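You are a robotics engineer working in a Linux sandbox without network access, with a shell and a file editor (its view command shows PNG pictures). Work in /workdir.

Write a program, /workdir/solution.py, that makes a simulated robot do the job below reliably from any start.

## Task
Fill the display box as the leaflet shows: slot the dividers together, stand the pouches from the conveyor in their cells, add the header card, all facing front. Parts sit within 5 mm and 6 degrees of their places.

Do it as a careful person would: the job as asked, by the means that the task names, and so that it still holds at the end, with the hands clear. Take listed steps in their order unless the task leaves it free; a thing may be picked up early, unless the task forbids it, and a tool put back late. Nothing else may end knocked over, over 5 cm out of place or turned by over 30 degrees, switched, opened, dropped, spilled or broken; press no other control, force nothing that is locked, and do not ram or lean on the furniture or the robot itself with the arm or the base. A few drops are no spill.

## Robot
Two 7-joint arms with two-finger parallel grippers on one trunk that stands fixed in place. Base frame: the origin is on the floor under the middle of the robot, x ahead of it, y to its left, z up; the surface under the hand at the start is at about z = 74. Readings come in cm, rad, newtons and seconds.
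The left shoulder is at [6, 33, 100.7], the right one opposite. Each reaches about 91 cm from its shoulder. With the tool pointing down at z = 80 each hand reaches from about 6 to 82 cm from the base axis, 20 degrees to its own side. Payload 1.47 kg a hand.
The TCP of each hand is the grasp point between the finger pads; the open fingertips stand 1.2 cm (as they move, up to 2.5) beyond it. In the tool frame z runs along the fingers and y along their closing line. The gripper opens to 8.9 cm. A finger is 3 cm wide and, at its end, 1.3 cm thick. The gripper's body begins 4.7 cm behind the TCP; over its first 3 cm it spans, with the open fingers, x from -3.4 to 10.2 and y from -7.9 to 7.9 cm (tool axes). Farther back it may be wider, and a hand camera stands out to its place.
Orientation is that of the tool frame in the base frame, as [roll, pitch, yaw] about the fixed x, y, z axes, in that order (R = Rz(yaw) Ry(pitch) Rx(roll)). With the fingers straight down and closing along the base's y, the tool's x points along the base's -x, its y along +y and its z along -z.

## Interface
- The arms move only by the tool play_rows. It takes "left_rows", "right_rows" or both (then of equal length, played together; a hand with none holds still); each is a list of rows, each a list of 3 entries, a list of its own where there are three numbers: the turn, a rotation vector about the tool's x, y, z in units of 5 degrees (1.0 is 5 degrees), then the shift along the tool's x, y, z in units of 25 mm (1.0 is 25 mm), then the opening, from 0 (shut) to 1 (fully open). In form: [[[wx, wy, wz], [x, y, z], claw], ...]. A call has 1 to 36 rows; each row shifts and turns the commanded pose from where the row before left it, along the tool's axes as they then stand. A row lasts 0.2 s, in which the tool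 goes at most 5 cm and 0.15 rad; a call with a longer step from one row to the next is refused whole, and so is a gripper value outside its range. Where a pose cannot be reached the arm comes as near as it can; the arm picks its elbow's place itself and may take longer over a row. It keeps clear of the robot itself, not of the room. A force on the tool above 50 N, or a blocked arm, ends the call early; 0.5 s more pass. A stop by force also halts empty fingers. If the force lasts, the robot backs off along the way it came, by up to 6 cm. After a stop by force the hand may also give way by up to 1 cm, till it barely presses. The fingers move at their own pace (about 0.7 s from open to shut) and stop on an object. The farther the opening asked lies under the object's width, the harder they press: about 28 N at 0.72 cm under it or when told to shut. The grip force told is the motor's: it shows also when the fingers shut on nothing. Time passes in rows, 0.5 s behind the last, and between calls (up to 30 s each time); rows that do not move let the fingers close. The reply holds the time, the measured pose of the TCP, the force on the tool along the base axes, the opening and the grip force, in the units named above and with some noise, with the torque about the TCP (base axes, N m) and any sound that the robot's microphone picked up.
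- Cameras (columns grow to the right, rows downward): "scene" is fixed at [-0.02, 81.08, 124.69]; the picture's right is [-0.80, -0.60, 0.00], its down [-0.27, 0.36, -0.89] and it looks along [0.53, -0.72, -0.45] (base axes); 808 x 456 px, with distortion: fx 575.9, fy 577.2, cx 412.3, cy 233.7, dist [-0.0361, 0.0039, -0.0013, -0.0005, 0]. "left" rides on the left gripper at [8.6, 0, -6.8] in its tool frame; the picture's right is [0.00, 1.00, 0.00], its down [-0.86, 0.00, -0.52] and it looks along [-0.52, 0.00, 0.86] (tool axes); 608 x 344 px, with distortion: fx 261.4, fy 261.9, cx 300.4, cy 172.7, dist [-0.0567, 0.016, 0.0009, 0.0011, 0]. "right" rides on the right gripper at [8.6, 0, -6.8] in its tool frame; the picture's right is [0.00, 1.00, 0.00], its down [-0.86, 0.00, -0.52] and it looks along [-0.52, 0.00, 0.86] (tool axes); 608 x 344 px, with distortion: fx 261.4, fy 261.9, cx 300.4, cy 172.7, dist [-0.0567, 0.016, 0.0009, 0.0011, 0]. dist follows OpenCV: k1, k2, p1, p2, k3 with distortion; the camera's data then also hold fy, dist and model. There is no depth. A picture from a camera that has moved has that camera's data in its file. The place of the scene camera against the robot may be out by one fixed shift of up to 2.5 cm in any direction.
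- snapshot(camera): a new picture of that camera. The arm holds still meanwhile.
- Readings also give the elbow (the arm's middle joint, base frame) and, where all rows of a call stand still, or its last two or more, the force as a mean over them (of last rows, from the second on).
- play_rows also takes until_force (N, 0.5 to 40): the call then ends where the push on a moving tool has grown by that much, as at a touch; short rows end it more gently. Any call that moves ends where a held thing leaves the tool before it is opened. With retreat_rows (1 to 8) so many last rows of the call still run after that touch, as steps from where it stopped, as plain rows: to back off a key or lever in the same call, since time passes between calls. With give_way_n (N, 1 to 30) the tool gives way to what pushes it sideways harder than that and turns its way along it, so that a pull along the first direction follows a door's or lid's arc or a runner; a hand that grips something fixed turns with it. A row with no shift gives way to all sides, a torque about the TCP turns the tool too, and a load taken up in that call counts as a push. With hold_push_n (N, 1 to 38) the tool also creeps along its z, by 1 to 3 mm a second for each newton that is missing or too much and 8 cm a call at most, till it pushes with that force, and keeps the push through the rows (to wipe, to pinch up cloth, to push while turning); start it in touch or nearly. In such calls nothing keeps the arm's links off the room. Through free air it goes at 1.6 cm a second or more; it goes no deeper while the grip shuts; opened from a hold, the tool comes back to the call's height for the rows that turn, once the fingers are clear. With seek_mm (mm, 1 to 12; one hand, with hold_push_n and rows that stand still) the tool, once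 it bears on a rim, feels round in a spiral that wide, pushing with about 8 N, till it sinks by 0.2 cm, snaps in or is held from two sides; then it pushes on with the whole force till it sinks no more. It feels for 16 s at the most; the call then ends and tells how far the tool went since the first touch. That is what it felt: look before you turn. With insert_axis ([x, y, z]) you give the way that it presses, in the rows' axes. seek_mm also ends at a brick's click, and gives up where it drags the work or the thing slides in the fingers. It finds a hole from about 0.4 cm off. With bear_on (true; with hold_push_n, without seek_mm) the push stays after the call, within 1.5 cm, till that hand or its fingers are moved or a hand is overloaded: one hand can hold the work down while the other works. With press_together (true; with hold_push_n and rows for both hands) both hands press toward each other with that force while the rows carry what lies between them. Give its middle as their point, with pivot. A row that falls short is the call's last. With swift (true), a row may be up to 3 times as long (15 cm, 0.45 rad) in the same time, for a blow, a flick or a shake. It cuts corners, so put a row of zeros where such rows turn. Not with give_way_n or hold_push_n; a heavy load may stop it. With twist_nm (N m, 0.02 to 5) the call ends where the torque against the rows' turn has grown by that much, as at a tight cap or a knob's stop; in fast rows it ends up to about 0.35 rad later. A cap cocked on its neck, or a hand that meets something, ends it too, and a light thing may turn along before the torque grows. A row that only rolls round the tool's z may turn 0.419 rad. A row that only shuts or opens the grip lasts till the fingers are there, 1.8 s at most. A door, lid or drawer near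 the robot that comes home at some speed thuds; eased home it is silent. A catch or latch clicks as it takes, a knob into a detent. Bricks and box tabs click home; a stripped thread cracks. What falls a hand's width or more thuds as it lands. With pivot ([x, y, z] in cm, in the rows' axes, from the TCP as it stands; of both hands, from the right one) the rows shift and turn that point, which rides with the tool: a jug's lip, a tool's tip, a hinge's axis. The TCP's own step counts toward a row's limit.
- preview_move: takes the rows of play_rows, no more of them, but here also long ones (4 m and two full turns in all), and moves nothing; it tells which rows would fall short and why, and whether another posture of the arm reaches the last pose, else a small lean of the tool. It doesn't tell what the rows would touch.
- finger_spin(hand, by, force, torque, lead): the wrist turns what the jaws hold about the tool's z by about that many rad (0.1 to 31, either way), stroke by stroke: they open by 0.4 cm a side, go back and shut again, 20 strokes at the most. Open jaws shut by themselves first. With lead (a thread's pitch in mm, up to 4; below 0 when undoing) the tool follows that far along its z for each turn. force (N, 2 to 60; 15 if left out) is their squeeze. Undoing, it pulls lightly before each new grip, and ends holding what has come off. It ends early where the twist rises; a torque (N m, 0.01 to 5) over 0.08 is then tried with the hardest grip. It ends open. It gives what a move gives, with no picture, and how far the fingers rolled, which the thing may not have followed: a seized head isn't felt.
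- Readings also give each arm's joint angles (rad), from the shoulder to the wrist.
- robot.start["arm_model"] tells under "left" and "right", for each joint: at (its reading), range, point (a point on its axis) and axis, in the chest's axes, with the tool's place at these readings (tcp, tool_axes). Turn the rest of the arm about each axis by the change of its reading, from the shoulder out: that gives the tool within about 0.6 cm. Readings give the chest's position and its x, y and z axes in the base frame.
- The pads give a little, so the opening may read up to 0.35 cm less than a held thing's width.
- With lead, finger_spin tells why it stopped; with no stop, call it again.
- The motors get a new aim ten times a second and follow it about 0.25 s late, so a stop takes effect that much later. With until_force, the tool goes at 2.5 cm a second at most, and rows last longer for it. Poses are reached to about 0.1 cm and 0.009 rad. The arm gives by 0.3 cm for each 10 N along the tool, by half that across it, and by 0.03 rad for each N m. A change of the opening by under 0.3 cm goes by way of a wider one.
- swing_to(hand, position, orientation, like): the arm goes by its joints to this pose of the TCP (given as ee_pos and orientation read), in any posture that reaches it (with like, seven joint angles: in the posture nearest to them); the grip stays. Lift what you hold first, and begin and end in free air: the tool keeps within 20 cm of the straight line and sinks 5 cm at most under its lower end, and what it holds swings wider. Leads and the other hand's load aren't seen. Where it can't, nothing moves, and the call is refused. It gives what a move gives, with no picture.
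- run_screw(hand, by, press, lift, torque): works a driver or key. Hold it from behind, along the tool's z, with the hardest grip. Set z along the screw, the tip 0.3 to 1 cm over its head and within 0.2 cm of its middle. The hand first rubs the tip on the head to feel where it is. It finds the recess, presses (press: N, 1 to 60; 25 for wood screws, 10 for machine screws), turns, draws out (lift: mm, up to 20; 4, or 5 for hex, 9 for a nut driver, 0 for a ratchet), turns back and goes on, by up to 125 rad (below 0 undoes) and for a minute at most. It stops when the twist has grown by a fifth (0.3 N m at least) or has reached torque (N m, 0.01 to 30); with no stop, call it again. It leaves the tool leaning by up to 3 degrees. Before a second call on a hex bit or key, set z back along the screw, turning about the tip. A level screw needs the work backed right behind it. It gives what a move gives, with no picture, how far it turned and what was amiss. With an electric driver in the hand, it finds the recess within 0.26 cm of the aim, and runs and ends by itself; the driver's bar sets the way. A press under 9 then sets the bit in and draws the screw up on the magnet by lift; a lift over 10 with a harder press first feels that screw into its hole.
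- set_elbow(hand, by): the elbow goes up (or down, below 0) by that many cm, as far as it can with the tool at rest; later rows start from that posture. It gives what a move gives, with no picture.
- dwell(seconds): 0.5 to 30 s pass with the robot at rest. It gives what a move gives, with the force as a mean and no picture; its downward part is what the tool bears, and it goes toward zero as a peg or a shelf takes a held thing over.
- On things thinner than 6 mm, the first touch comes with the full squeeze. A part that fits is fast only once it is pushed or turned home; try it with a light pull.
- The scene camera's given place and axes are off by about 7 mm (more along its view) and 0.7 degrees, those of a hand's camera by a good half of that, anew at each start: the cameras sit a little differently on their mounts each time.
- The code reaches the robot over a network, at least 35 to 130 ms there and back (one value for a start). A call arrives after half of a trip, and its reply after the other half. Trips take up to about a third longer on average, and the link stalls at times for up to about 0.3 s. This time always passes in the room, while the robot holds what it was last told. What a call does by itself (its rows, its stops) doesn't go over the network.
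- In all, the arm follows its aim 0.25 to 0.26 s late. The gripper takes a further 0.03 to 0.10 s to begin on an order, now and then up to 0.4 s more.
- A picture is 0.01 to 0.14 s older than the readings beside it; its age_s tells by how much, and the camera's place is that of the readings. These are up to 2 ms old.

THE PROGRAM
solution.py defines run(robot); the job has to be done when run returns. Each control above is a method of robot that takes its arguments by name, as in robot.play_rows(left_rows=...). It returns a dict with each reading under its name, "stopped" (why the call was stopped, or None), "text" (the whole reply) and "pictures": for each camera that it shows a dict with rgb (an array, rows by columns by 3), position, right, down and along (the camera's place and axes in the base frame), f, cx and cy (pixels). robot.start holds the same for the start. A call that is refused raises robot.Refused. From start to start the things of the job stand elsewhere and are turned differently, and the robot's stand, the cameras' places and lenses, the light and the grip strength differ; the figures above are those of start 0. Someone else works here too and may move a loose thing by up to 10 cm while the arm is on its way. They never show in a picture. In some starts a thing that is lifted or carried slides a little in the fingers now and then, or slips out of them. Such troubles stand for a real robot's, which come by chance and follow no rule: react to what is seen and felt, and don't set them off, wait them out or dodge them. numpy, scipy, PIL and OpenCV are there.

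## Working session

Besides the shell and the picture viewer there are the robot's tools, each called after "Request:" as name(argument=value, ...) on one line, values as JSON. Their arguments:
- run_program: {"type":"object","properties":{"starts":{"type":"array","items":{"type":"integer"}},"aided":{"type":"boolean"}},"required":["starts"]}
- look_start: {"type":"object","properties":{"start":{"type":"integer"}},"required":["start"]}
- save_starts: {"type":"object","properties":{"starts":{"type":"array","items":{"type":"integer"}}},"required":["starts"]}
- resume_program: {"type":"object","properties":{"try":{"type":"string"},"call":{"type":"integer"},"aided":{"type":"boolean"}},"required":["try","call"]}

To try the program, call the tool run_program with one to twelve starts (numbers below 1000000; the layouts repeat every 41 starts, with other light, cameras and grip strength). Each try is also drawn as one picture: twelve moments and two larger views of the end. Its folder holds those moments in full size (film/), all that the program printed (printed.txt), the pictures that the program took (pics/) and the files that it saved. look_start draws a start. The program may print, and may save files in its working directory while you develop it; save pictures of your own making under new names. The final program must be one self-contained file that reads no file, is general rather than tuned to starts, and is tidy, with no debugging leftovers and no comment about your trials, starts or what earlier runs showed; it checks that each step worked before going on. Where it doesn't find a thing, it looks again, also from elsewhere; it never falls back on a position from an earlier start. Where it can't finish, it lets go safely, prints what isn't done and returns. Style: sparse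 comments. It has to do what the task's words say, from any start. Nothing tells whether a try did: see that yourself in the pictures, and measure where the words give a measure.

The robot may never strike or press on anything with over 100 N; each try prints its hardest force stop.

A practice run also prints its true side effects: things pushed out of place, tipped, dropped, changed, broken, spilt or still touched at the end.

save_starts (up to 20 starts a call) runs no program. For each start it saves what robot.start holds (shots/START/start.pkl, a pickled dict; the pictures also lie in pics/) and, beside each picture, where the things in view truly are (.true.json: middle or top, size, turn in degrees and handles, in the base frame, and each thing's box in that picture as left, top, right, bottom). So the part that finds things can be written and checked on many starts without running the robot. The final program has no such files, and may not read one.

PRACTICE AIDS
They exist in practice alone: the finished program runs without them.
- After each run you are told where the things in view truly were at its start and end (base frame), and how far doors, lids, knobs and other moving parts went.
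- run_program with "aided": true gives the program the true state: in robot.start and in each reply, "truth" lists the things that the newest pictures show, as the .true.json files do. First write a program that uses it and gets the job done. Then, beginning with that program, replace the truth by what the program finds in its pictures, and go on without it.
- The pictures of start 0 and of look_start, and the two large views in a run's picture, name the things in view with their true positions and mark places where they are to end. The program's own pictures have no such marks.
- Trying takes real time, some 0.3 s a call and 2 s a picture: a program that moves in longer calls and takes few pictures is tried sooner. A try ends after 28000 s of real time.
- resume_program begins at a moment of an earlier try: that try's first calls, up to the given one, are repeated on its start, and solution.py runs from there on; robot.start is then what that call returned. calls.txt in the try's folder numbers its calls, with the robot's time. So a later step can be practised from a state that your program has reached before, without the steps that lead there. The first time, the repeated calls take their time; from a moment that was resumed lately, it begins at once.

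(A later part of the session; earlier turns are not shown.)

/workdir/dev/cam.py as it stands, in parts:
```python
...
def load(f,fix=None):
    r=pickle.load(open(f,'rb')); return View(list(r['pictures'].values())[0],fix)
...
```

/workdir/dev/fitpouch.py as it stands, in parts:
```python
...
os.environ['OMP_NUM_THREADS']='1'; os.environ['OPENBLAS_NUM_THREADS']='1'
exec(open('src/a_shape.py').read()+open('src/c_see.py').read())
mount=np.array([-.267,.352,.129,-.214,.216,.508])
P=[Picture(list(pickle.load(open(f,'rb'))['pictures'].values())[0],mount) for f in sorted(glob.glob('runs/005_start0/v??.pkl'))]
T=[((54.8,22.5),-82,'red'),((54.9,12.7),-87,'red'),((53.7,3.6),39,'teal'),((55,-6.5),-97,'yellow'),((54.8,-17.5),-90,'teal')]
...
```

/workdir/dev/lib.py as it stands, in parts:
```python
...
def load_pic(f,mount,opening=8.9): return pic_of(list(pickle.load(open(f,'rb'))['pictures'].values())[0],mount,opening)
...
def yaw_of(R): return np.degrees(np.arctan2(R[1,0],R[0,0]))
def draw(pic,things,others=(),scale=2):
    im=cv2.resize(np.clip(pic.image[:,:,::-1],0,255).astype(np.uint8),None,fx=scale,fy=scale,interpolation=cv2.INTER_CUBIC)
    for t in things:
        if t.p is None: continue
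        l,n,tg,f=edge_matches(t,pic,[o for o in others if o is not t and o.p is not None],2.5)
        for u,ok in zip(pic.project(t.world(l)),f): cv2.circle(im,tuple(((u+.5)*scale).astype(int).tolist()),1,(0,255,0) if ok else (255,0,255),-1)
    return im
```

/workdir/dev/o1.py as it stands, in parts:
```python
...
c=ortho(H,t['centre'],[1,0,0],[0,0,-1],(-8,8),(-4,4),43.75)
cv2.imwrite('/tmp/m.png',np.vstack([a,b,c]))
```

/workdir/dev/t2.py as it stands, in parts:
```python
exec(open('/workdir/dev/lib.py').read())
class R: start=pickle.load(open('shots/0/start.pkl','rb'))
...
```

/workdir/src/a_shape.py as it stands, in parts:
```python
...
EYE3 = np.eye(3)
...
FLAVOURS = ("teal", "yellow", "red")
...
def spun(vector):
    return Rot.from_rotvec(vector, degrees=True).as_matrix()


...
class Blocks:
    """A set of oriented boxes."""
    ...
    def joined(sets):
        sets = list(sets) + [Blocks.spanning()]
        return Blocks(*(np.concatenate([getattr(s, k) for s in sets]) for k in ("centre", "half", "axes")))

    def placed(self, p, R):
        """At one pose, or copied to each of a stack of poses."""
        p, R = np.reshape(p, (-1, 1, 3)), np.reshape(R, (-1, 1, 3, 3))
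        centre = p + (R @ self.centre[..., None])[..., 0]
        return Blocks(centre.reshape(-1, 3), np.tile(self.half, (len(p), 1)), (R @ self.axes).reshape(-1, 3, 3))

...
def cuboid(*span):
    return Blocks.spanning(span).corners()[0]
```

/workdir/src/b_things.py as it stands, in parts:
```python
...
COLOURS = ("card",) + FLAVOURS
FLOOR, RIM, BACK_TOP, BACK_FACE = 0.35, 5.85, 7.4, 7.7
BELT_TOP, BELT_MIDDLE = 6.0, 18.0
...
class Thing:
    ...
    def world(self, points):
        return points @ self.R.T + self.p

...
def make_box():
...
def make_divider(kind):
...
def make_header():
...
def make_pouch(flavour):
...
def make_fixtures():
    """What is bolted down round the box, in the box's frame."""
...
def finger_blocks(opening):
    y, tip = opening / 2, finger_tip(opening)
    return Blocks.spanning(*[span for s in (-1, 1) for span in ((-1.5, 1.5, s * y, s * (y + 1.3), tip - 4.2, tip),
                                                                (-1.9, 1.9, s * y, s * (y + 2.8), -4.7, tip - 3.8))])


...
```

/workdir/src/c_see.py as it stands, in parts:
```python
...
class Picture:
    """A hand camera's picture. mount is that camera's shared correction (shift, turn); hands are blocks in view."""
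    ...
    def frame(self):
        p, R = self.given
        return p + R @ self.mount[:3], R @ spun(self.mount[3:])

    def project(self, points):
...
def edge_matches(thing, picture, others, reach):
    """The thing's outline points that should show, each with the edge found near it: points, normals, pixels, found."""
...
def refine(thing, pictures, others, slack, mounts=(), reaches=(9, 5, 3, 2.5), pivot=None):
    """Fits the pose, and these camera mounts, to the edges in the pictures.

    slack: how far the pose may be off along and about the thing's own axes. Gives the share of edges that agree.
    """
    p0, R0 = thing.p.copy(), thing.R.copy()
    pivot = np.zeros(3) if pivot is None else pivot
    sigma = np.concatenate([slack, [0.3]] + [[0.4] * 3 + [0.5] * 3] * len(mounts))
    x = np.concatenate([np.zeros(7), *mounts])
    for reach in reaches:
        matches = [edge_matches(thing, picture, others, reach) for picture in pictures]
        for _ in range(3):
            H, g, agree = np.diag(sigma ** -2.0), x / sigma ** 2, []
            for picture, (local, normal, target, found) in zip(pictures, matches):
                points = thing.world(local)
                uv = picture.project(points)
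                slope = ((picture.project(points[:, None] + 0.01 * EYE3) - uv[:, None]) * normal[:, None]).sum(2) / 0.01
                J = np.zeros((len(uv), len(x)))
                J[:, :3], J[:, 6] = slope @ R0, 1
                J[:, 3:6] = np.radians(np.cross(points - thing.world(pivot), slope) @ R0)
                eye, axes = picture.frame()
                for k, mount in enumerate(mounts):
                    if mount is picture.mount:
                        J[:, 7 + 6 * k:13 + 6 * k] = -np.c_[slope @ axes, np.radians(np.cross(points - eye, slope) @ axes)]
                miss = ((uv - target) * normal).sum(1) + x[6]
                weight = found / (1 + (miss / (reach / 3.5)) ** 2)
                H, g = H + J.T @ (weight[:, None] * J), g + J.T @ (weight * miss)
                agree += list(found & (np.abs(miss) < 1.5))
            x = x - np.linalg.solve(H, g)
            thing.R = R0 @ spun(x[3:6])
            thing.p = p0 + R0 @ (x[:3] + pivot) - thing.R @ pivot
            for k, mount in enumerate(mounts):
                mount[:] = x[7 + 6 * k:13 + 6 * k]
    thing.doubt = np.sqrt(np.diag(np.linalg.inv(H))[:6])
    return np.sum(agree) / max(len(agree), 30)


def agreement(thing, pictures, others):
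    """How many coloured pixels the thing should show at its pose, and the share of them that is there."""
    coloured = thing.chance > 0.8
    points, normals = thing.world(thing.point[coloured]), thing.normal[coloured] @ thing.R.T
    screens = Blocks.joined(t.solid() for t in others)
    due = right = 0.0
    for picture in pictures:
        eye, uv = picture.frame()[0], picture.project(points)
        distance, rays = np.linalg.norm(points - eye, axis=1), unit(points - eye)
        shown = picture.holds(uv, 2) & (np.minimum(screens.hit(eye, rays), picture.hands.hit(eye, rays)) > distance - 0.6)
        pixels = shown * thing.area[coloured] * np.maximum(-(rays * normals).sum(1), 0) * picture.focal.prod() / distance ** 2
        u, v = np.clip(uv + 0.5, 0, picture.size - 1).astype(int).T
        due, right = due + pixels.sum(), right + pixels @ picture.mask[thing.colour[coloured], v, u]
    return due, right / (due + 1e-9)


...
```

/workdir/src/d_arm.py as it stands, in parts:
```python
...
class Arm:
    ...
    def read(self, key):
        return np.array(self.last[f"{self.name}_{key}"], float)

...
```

```bash
cd /workdir && d=$(ls -d runs/* | tail -1) && echo $d && cut -c1-230 $d/printed.txt
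```

```text
runs/010_start0
   0.0 c0 p0 fit_box 0.50 box at [36.58  5.   74.01] y-89 t0 ERR [-0.42 -0.    0.01] dy1 T0 yaw 0.52 [0.1s]
  20.2 c11 p5 fit_box 0.99 box at [36.95  5.01 74.08] y-90 t0 ERR [-0.05  0.01  0.08] dy0 T0 yaw 0.09 [0. 0. 0. 0. 0. 0.] [-0.62  0.07  0.73  0.11  0.01 -0.11] doubt [0.   0.01 0.03 0.01 0.01 0.04] [0.2s]
  29.5 c18 p8 play right ok None want [ 36. -56. 110. 150.   0.   0.] off [ 0.35  0.03  0.05 -0.02 -0.   -0.32] spare 19.3 roll -25/7 bend 96/85 [0.0s]
  40.0 c23 p10 play left ok None want [ 34.95   5.    97.08 180.09  22.     0.  ] off [ 0.16 -0.01  0.04  0.17  0.   -0.08] spare 32.4 roll 39/64 bend 45/47 [0.0s]
  41.4 c25 p11 elbow {'hand': 'left', 'by': 30} [-0.47, 36.17, 129.32]
  46.8 c29 p13 fit_box 0.99 box at [36.94  5.05 74.15] y-90 t0 ERR [-0.06  0.05  0.15] dy0 T0 yaw 0.00 [-0.31  0.5  -0.02 -0.02  0.29  0.52] [-0.53  0.11  0.77  0.18 -0.2  -0.13] doubt [0.   0.01 0.02 0.01 0.01 0.03] [0.5s]
  54.1 c35 p16 find_delivered header card at [ 6.1 30.5 10.1] y-90 t2 ERR [0.1  0.07 0.41] dy-0 T3 [2.0s]
  54.1 c35 p16 find_delivered long divider at [-5.5 30.6  3.6] y-90 t0 ERR [-0.03  0.11  0.23] dy-0 T0 [2.1s]
  54.1 c35 p16 find_delivered long divider at [ 0.  30.7  3.5] y-90 t0 ERR [-0.04  0.2   0.18] dy-0 T0 [2.1s]
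  54.1 c35 p16 find_delivered short divider at [  3.  -27.    3.5] y-90 t1 ERR [-0.04  0.04  0.08] dy0 T0 [2.6s]
  54.1 c35 p16 find_delivered short divider at [ -3.  -27.    3.6] y-90 t0 ERR [-0.08  0.01  0.13] dy0 T0 [3.2s]
  54.1 c35 p16 find_delivered teal pouch at [16.7 -1.4 11.5] y40 t0 ERR [-0.09  0.06  0.12] dy1 T0 [2.5s]
  54.1 c35 p16 find_delivered teal pouch at [17.7 29.7 11.5] y-89 t0 ERR [-0.06  0.13  0.14] dy1 T0 [2.3s]
  54.1 c35 p16 find_delivered teal pouch at [ 17.7 -22.6  11.5] y-88 t0 ERR [-0.18 -0.03  0.14] dy-1 T0 [2.2s]
  54.1 c35 p16 find_delivered yellow pouch at [ 17.9 -11.5  11.4] y-97 t0 ERR [-0.11  0.01  0.09] dy0 T0 [2.2s]
  54.1 c35 p16 find_delivered yellow pouch at [ 17.8 -34.1  11.5] y-89 t0 ERR [-0.19  0.03  0.13] dy-2 T0 [2.1s]
  54.1 c35 p16 find_delivered yellow pouch at [18.  39.4 11.5] y-106 t0 ERR [-0.1   0.14  0.14] dy0 T0 [2.3s]
  54.1 c35 p16 find_delivered red pouch at [17.8 17.5 11.4] y-81 t0 ERR [-0.07  0.09  0.06] dy1 T0 [2.3s]
  54.1 c35 p16 find_delivered red pouch at [17.8  7.7 11.4] y-89 t0 ERR [-0.17  0.01  0.1 ] dy-2 T0 [2.6s]
  54.1 c35 p16 find_delivered red pouch at [ 16.5 -50.4  11.5] y-109 t0 ERR [-0.14  0.05  0.15] dy0 T0 [2.4s]
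  87.5 c36 p16 play left FAIL None want [ 26.85  34.95  89.95 338.36 -26.82   0.  ] off [ 0.26  0.15  1.07 -7.41  3.44 -0.35] spare 51.9 roll 119/135 bend 68/70 [0.0s]
  88.4 c37 p16 elbow {'hand': 'left', 'by': 30} [-18.97, 20.21, 110.19]
  89.3 c38 p16 play left FAIL None want [ 26.85  34.95  89.95 338.36 -26.82   0.  ] off [ 0.25  0.14  1.09 -7.59  3.38 -0.19] spare 51.9 roll 119/135 bend 68/70 [0.0s]
  90.1 c39 p16 elbow {'hand': 'left', 'by': 30} [-18.97, 20.21, 110.19]
  91.0 c40 p16 play left FAIL None want [ 26.85  34.95  89.95 338.36 -26.82   0.  ] off [ 0.25  0.14  1.09 -7.59  3.38 -0.19] spare 51.9 roll 119/135 bend 68/70 [0.0s]
  91.0 c40 p16 travel NO left [ 27.1   35.09  91.04 330.77 -23.43  -0.19] -> [ 26.85  34.95  89.95 338.36 -26.82  -0.  ] [0.3s]
  91.8 c41 p16 elbow {'hand': 'left', 'by': 30} [-18.97, 20.21, 110.19]
  92.9 c43 p17 locate long divider at [-5.5 30.5  3.5] y-90 t0 ERR [-0.1   0.04  0.19] dy0 T0 doubt [0.03 0.04 0.04 0.27 0.59 0.19] [0.9s]
  92.9 c43 p17 plan left [31.4  35.4  80.92 90.08 -5.11 -0.07] open (2.0, 2.0) [0.1s]
 101.1 c44 p17 play left ok None want [30.09 35.71 88.06 90.08 -5.11 -0.07] off [ 0.05  0.06  0.11  0.05 -0.16 -0.25] spare 44.3 roll -63/-90 bend 66/56 [0.0s]
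 102.0 c45 p17 play left ok None want [31.41 35.05 84.91 90.08 -5.11 -0.07] off [-0.1   0.17 -0.01  0.14 -0.22 -0.02] spare 45.0 roll -61/-87 bend 56/46 [0.0s]
 104.6 c47 p18 play left ok None want [31.46 35.43 80.82 90.04 -5.06  0.15] off [ 0.09 -0.16 -0.02  0.15  0.24  0.17] spare 46.4 roll -60/-86 bend 44/34 [0.0s]
 105.3 c48 p18 play left ok None want [31.46 35.43 80.82 90.04 -5.06  0.15] off [ 0.07  0.   -0.04  0.21  0.24  0.17] spare 46.4 roll -60/-87 bend 44/34 [0.0s]
 106.3 c49 p18 play left ok None want [31.5  35.43 80.8  90.16 -4.91  0.25] off [ 0.05 -0.01 -0.01  0.06 -0.3  -0.27] spare 46.3 roll -60/-86 bend 44/34 [0.0s]
 106.3 c49 p18 take True long divider at [-5.5 30.5  3.4] y-90 t0 ERR [-0.03  0.06 -0.01] dy0 T0 w0.3 [] [0.3s]
 110.0 c50 p18 play left ok None want [31.53 35.42 83.79 90.2  -5.09  0.09] off [-0.06  0.07  0.04 -0.4  -0.01  0.12] spare 45.4 roll -62/-88 bend 53/43 [0.0s]
 114.5 c51 p18 carry True long divider at [ 2.3 -0.1 10.1] y-90 t0 ERR [0.04 0.02 0.05] dy0 T0 w0.3 [2.5s]
 126.0 c61 p19 lower -0.06 F[1.1 1.3 0.9] long divider at [ 2.4 -0.   3. ] y-90 t0 ERR [0.03 0.03 0.09] dy0 T0 w0.27 [0.0s]
 133.7 c66 p19 lower -0.19 F[-0.3  0.2  0. ]  [0.0s]
 138.7 c68 p19 play left ok None want [ 34.31  25.64  89.79   9.45 -27.96   0.  ] off [-0.06  0.07 -0.06 -0.3  -0.11  0.08] spare 50.3 roll -111/-141 bend 46/34 [0.0s]
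 138.7 c69 p20 locate long divider at [-0.2 30.5  3.5] y-90 t0 ERR [-0.33  0.06  0.13] dy-0 T0 doubt [0.04 0.02 0.04 0.18 0.52 0.17] [0.6s]
 138.7 c69 p20 plan left [36.67 35.31 80.92 89.89 -9.76  0.04] open (2.0, 2.0) [0.2s]
 140.1 c70 p20 elbow {'hand': 'left', 'by': 30} [-11.18, 43.86, 122.31]
 149.0 c75 p21 take True long divider at [ 0.  30.5  3.2] y-90 t2 ERR [-0.07  0.06 -0.24] dy0 T1 w0.27 [] [0.3s]
 149.0 c75 p21 carry False long divider at [ 0.1 30.5  3.2] y-90 t1 ERR [-0.05  0.06 -0.24] dy0 T1 w0.27 [5.1s]
Stopped: a long divider was lost
 149.0 c75 p21 END cpu 49
                                                                                                                                                                                                                                      
```

```bash
cd /workdir && cat >> dev/lib.py <<'E'
def world_of(d):
    W=[make_box()]+[make_divider(k) for k in ("long divider","short divider") for _ in range(2)]+[make_header()]+[make_pouch(f) for f in FLAVOURS for _ in range(3)]
    for t,(n,p,R) in zip(W,d['things']): t.p,t.R=p,R
    F=make_fixtures()
    for f in F: f.p,f.R=W[0].p,W[0].R
    return W,F
def run_pic(run,k,mount=None):
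    run=glob.glob(f'/workdir/runs/{run}*')[0]; d=pickle.load(open(f'{run}/p{k:03d}.pkl','rb'))
    shot=dict(d['shot'],rgb=cv2.imread(f'{run}/p{k:03d}.png')[:,:,::-1].copy())
    p=Picture(shot,d['mount'] if mount is None else mount[d['hand']],Blocks.joined([finger_blocks(d['width']).placed(*d['frame']),Blocks(**d['other'])])); p.d=d
    return p
E
cat > dev/show.py <<'E'
# show.py run scale cols k[:later] ...   overlays the believed poses (as of picture 'later', default the next one)
exec(open('/workdir/dev/lib.py').read())
run,sc,cols=sys.argv[1],float(sys.argv[2]),int(sys.argv[3]); ims=[]
for a in sys.argv[4:]:
    k,*l=map(int,a.split(':')); 
    try: d=run_pic(run,l[0] if l else k+1).d
    except Exception: d=run_pic(run,k).d
    p=run_pic(run,k); 
    if d['hand']==p.d['hand']: p.mount=d['mount']
    W,F=world_of(d); im=draw(p,W,W+F,sc); cv2.putText(im,a,(4,16),0,.6,(0,255,255),2); ims.append(im)
ims+=[ims[0]*0]*(-len(ims)%cols)
cv2.imwrite('/tmp/m.png',np.vstack([np.hstack(ims[i:i+cols]) for i in range(0,len(ims),cols)]))
E
python3 dev/show.py 010 1.4 2 17:17 18:18 19:19 20:21 21:21 16:17
```

```text
(no output)
```

View /tmp/m.png

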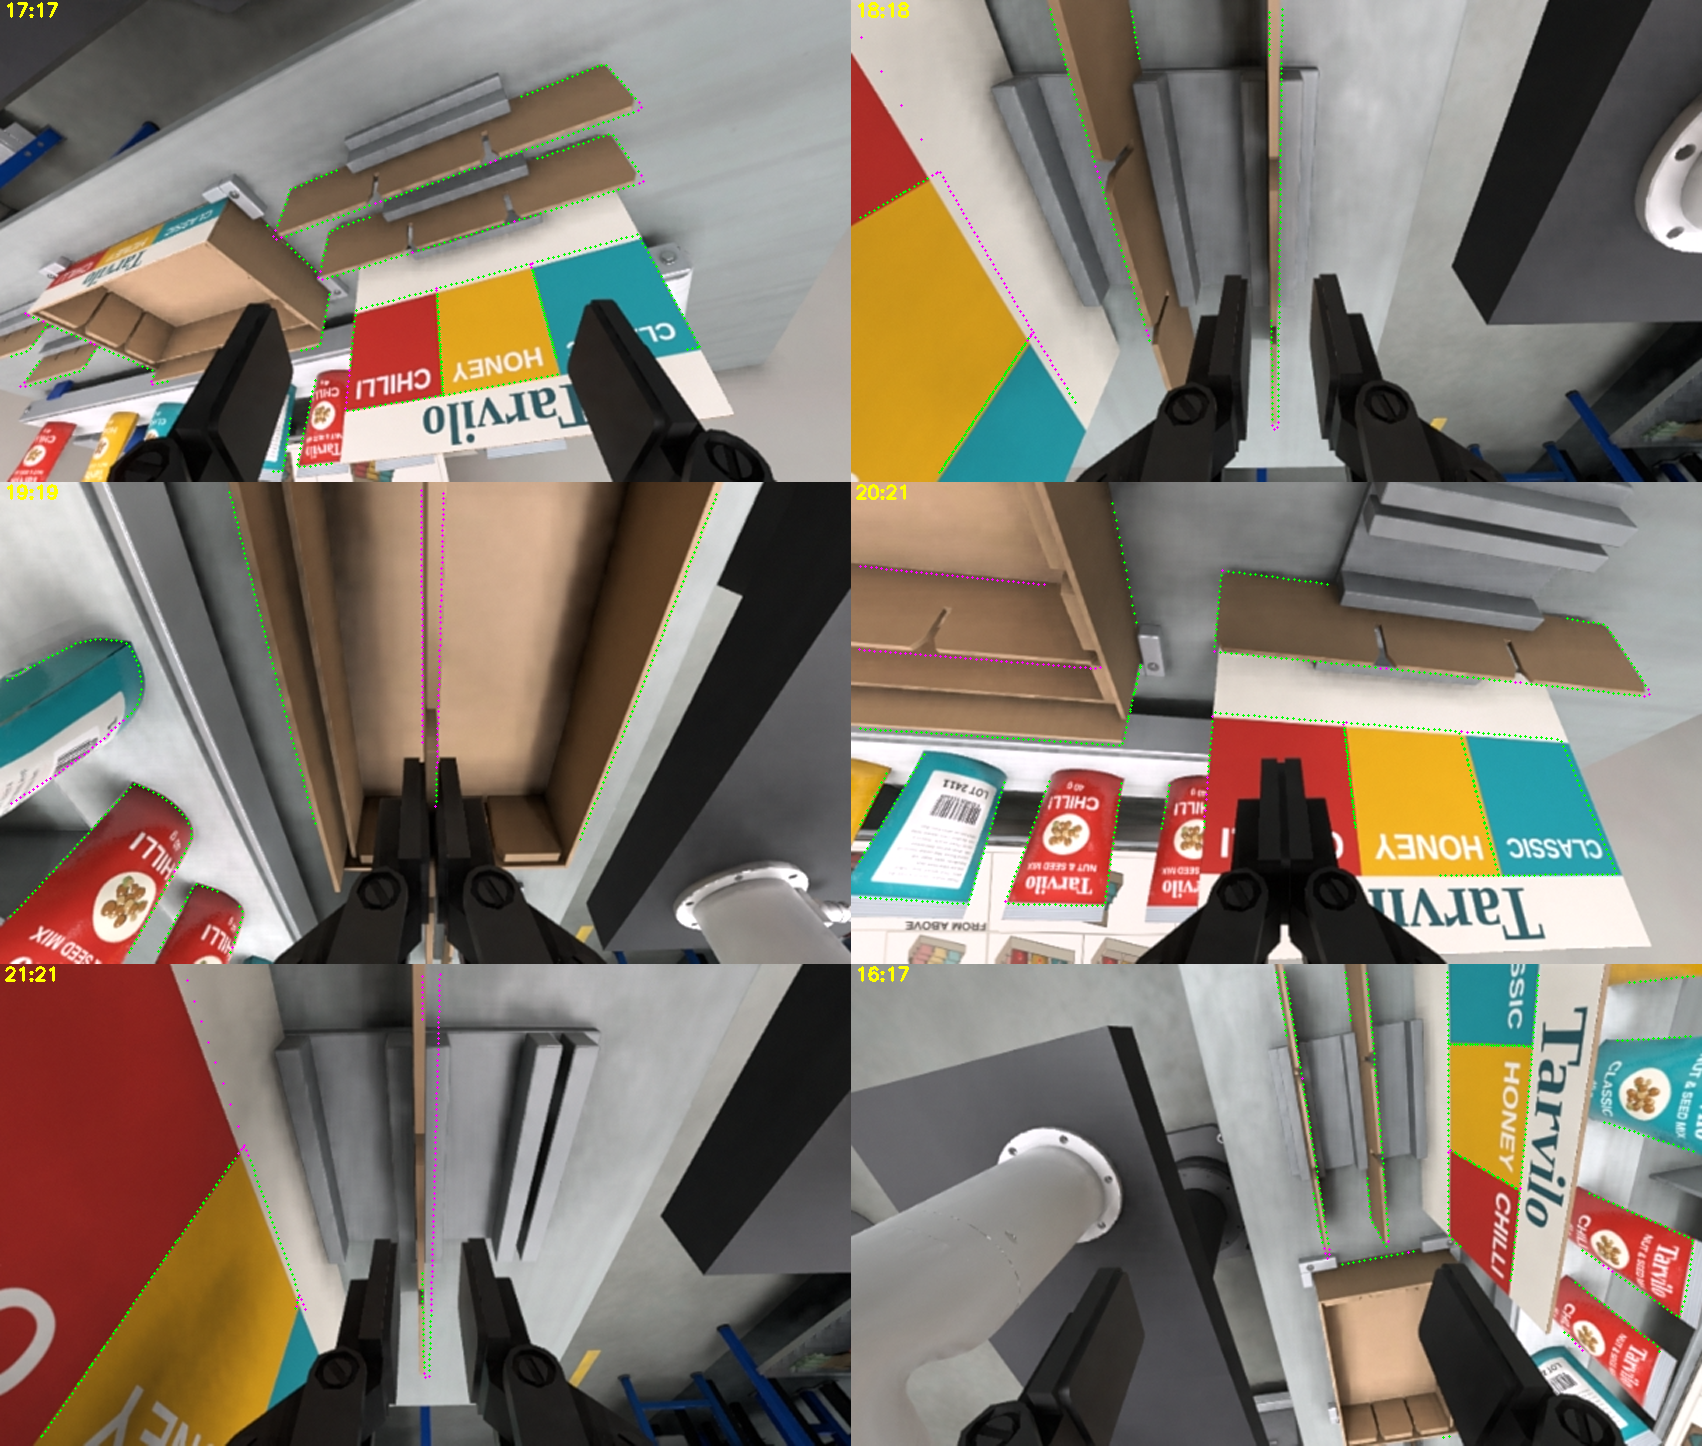

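```bash
cd /workdir && python3 - <<'E'
s=open('src/c_see.py').read()
a=s.index('    p0, R0 = thing.p.copy()'); b=s.index('def agreement')
s=s[:a]+'''    p0, R0 = thing.p.copy(), thing.R.copy()
    pivot = np.zeros(3) if pivot is None else pivot
    blur = 6 + 6 * len(mounts)
    sigma = np.concatenate([slack, *[[0.4] * 3 + [0.5] * 3] * len(mounts), [0.3] * len(pictures)])
    x = np.concatenate([np.zeros(6), *mounts, np.zeros(len(pictures))])
    for reach in reaches:
        matches = [edge_matches(thing, picture, others, reach) for picture in pictures]
        for _ in range(3):
            H, g, agree = np.diag(sigma ** -2.0), x / sigma ** 2, []
            for n, (picture, (local, normal, target, found)) in enumerate(zip(pictures, matches)):
                points = thing.world(local)
                uv = picture.project(points)
                slope = ((picture.project(points[:, None] + 0.01 * EYE3) - uv[:, None]) * normal[:, None]).sum(2) / 0.01
                J = np.zeros((len(uv), len(x)))
                J[:, :3], J[:, blur + n] = slope @ R0, 1
                J[:, 3:6] = np.radians(np.cross(points - thing.world(pivot), slope) @ R0)
                eye, axes = picture.frame()
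                for k, mount in enumerate(mounts):
                    if mount is picture.mount:
                        J[:, 6 + 6 * k:12 + 6 * k] = -np.c_[slope @ axes, np.radians(np.cross(points - eye, slope) @ axes)]
                miss = ((uv - target) * normal).sum(1) + x[blur + n]
                weight = found / (1 + (miss / (reach / 3.5)) ** 2) / (1 + found.sum() / 60)
                H, g = H + J.T @ (weight[:, None] * J), g + J.T @ (weight * miss)
                agree += list(found & (np.abs(miss) < 1.5))
            x = x - np.linalg.solve(H, g)
            thing.R = R0 @ spun(x[3:6])
            thing.p = p0 + R0 @ (x[:3] + pivot) - thing.R @ pivot
            for k, mount in enumerate(mounts):
                mount[:] = x[6 + 6 * k:12 + 6 * k]
    thing.doubt = np.sqrt(np.diag(np.linalg.inv(H))[:6])
    return np.sum(agree) / max(len(agree), 30)


'''+s[b:]
open('src/c_see.py','w').write(s)
E
cat > dev/t3.py <<'E'
exec(open('/workdir/dev/lib.py').read())
m=np.zeros(6); P=[load_pic(f,m) for f in sorted(glob.glob('runs/005_start0/v??.pkl'))]
def go(P,mm,rim=5.85,back=7.4,sz=.003):
    global RIM,BACK_TOP
    RIM,BACK_TOP=rim,back
    for m in mm: m[:]=0
    b=make_box(); b.p=np.array([36.7,5.2,74.]); q=refine(b,P,[],[1,1,sz,.01,.01,2],mounts=mm,reaches=(14,8,4,2.5,2.5))
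    r=np.concatenate([(((p.project(b.world(l))-t)*n).sum(1))[f] for p in P for l,n,t,f in [edge_matches(b,p,[],2.5)]])
    print(*mm,b.p,round(yaw_of(b.R),2),round(q,3),b.doubt[[0,1,5]],np.median(r).round(2),np.median(abs(r)).round(3))
for rim,back in((5.85,7.4),(5.85,7.3),(5.8,7.3),(5.9,7.4),(6,7.5),(5.7,7.2)): print(rim,back,end=' '); go(P,[m],rim,back)
go(P,[m],sz=1)
for s in ([1,2,6,9,10],[0,2,6,9,8],[0,2,5,6,9,8],[1,2,6,16,9,10],[0,3,6,7,8],[1,3,5,7,9,13],[0,2,4,17,9]): print(s,end=''); go([P[i] for i in s],[m])
mm={'left':np.zeros(6),'right':np.zeros(6)}
Q=[run_pic('010',k,mm) for k in range(1,17)]
go(Q[:5]+Q[8:13],list(mm.values())); go(Q,list(mm.values()))
E
python3 dev/t3.py
```

```text
5.85 7.4 [-0.26  0.38  0.15 -0.15  0.21  0.49] [36.93  5.08 74.  ] 0.05 0.967 [0.   0.01 0.06] 0.04 0.2
5.85 7.3 [-0.27  0.35  0.15 -0.2   0.23  0.51] [36.96  5.08 74.  ] 0.04 0.97 [0.   0.01 0.06] 0.01 0.157
5.8 7.3 [-0.27  0.34  0.19 -0.19  0.22  0.5 ] [36.95  5.08 74.  ] 0.05 0.968 [0.   0.01 0.06] 0.0 0.154
5.9 7.4 [-0.27  0.39  0.11 -0.16  0.22  0.5 ] [36.95  5.08 74.  ] 0.05 0.969 [0.   0.01 0.06] 0.04 0.164
6 7.5 [-0.27  0.45  0.03 -0.13  0.22  0.5 ] [36.95  5.08 74.  ] 0.05 0.968 [0.   0.01 0.06] 0.09 0.206
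5.7 7.2 [-0.27  0.28  0.27 -0.21  0.22  0.5 ] [36.95  5.08 74.  ] 0.04 0.969 [0.   0.01 0.06] -0.03 0.164
[-0.26  0.39  0.14 -0.15  0.21  0.49] [36.93  5.08 74.01] 0.05 0.967 [0.   0.01 0.06] 0.04 0.201
[1, 2, 6, 9, 10][-0.23  0.39  0.1  -0.09  0.12  0.4 ] [36.94  5.08 74.  ] 0.09 0.991 [0.01 0.01 0.07] 0.01 0.118
[0, 2, 6, 9, 8][-0.28  0.37  0.09 -0.15  0.28  0.46] [36.94  5.06 74.  ] 0.11 0.999 [0.01 0.02 0.2 ] -0.02 0.093
[0, 2, 5, 6, 9, 8][-0.28  0.39  0.11 -0.12  0.27  0.46] [36.94  5.06 74.  ] 0.1 0.99 [0.01 0.02 0.19] -0.04 0.142
[1, 2, 6, 16, 9, 10][-0.23  0.39  0.11 -0.12  0.12  0.41] [36.94  5.08 74.  ] 0.09 0.992 [0.01 0.01 0.07] 0.03 0.17
[0, 3, 6, 7, 8][-0.24  0.45  0.17 -0.01  0.15  0.67] [36.95  5.08 74.  ] -0.12 0.909 [0.01 0.02 0.21] 0.04 0.129
[1, 3, 5, 7, 9, 13][-0.24  0.37  0.12 -0.18  0.13  0.51] [36.95  5.09 74.  ] -0.03 0.924 [0.01 0.01 0.15] 0.0 0.253
[0, 2, 4, 17, 9][-0.28  0.38  0.13 -0.15  0.32  0.33] [36.94  5.07 74.  ] 0.23 0.997 [0.01 0.01 0.2 ] 0.0 0.185
[-0.28  0.47  0.17  0.02  0.22  0.5 ] [-0.52  0.08  0.94  0.22 -0.23 -0.13] [36.94  5.06 74.  ] -0.01 0.994 [0.01 0.02 0.06] -0.05 0.188
[-0.26  0.34  0.12 -0.27  0.15  0.56] [-0.51  0.04  0.92  0.1  -0.26 -0.11] [36.94  5.07 74.  ] -0.05 0.949 [0.   0.01 0.04] -0.18 0.234
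```

```bash
cd /workdir && sed -i 's/FLOOR, RIM, BACK_TOP, BACK_FACE = 0.35, 5.85, 7.4, 7.7/FLOOR, RIM, BACK_TOP, BACK_FACE = 0.35, 5.85, 7.3, 7.7/' src/b_things.py && sed -i 's/\[\[0.4\] \* 3 + \[0.5\] \* 3\]/[[0.4, 0.4, 0.6, 0.5, 0.5, 0.5]]/' src/c_see.py && cat > dev/t4.py <<'E'
exec(open('/workdir/dev/lib.py').read())
mm={'left':np.array([-.27,.35,.15,-.2,.23,.51]),'right':np.array([-.51,.04,.92,.1,-.26,-.11])}
Q=[run_pic('010',k,mm) for k in (12,14,15,16,17,18,20,21)]
W,F=world_of(Q[4].d)
for t in W: t.p[2]-=.15
W[0].p[2]=74
h=W[5]; oth=[t for t in W+F if t is not h]
for lo,hi,w in[(-4.2,4.9,12.3),(-4.2,5.2,12.3),(-4,5.2,12.3),(-3.9,5.2,12.3),(-3.9,5.3,12.3),(-3.8,5.2,12.3),(-4,5.1,12.3),(-3.9,5.1,12.3)]:
    h.patches=[(c,cuboid(-.15,-.15,y-w/3,y+w/3,lo,hi),np.array([-1.,0,0])) for y,c in zip((2*w/3,0,-2*w/3),FLAVOURS)]
    h.p[2]=83.8; q=refine(h,Q,oth,[.5,.5,.2,.3,3,2])
    r=np.concatenate([(((p.project(h.world(l))-t)*n).sum(1))[f] for p in Q for l,n,t,f in [edge_matches(h,p,oth,2.5)]])
    print(lo,hi,h.p,round(q,2),np.median(r).round(2),np.median(abs(r)).round(3),h.R[:,2])
for t in W[1:3]:
    oth=[u for u in W+F if u is not t]; t.p[2]=77.55
    for QQ in (Q[:6],Q[4:6],Q[6:8]): q=refine(t,QQ,oth,[.6,.6,.2,.3,3,2]); print(t.p,t.R[:,2],q,t.doubt)
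E
python3 dev/t4.py
```

```text
-4.2 4.9 [42.92 35.6  84.44] 0.85 0.38 0.665 [ 0.02 -0.01  1.  ]
-4.2 5.2 [42.91 35.59 84.44] 0.78 0.29 0.625 [ 0.02 -0.02  1.  ]
-4 5.2 [42.91 35.59 84.21] 0.8 0.36 0.674 [ 0.01 -0.02  1.  ]
-3.9 5.2 [42.9  35.59 84.12] 0.86 0.33 0.66 [ 0.01 -0.02  1.  ]
-3.9 5.3 [42.91 35.6  84.1 ] 0.8 0.34 0.684 [ 0.01 -0.02  1.  ]
-3.8 5.2 [42.9  35.59 84.05] 0.89 0.3 0.6 [ 0.02 -0.02  1.  ]
-4 5.1 [42.91 35.59 84.22] 0.86 0.35 0.66 [ 0.01 -0.02  1.  ]
-3.9 5.1 [42.9  35.59 84.15] 0.9 0.32 0.603 [ 0.02 -0.02  1.  ]
[31.46 35.53 77.53] [-0.  0.  1.] 0.9172749391727494 [0.01 0.05 0.03 0.17 0.31 0.06]
[31.45 35.49 77.55] [-0.  0.  1.] 0.9333333333333333 [0.01 0.05 0.04 0.19 0.36 0.08]
[31.45 35.49 77.55] [-0.  0.  1.] 0.0 [0.6 0.6 0.2 0.3 3.  2. ]
[36.95 35.52 77.46] [-0.01 -0.    1.  ] 0.9185393258426966 [0.02 0.05 0.03 0.17 0.33 0.09]
[36.9  35.47 77.56] [-0.01 -0.    1.  ] 0.9 [0.04 0.06 0.07 0.26 0.41 0.21]
[36.96 35.62 77.27] [0. 0. 1.] 0.9612676056338029 [0.03 0.04 0.03 0.14 0.62 0.08]
```

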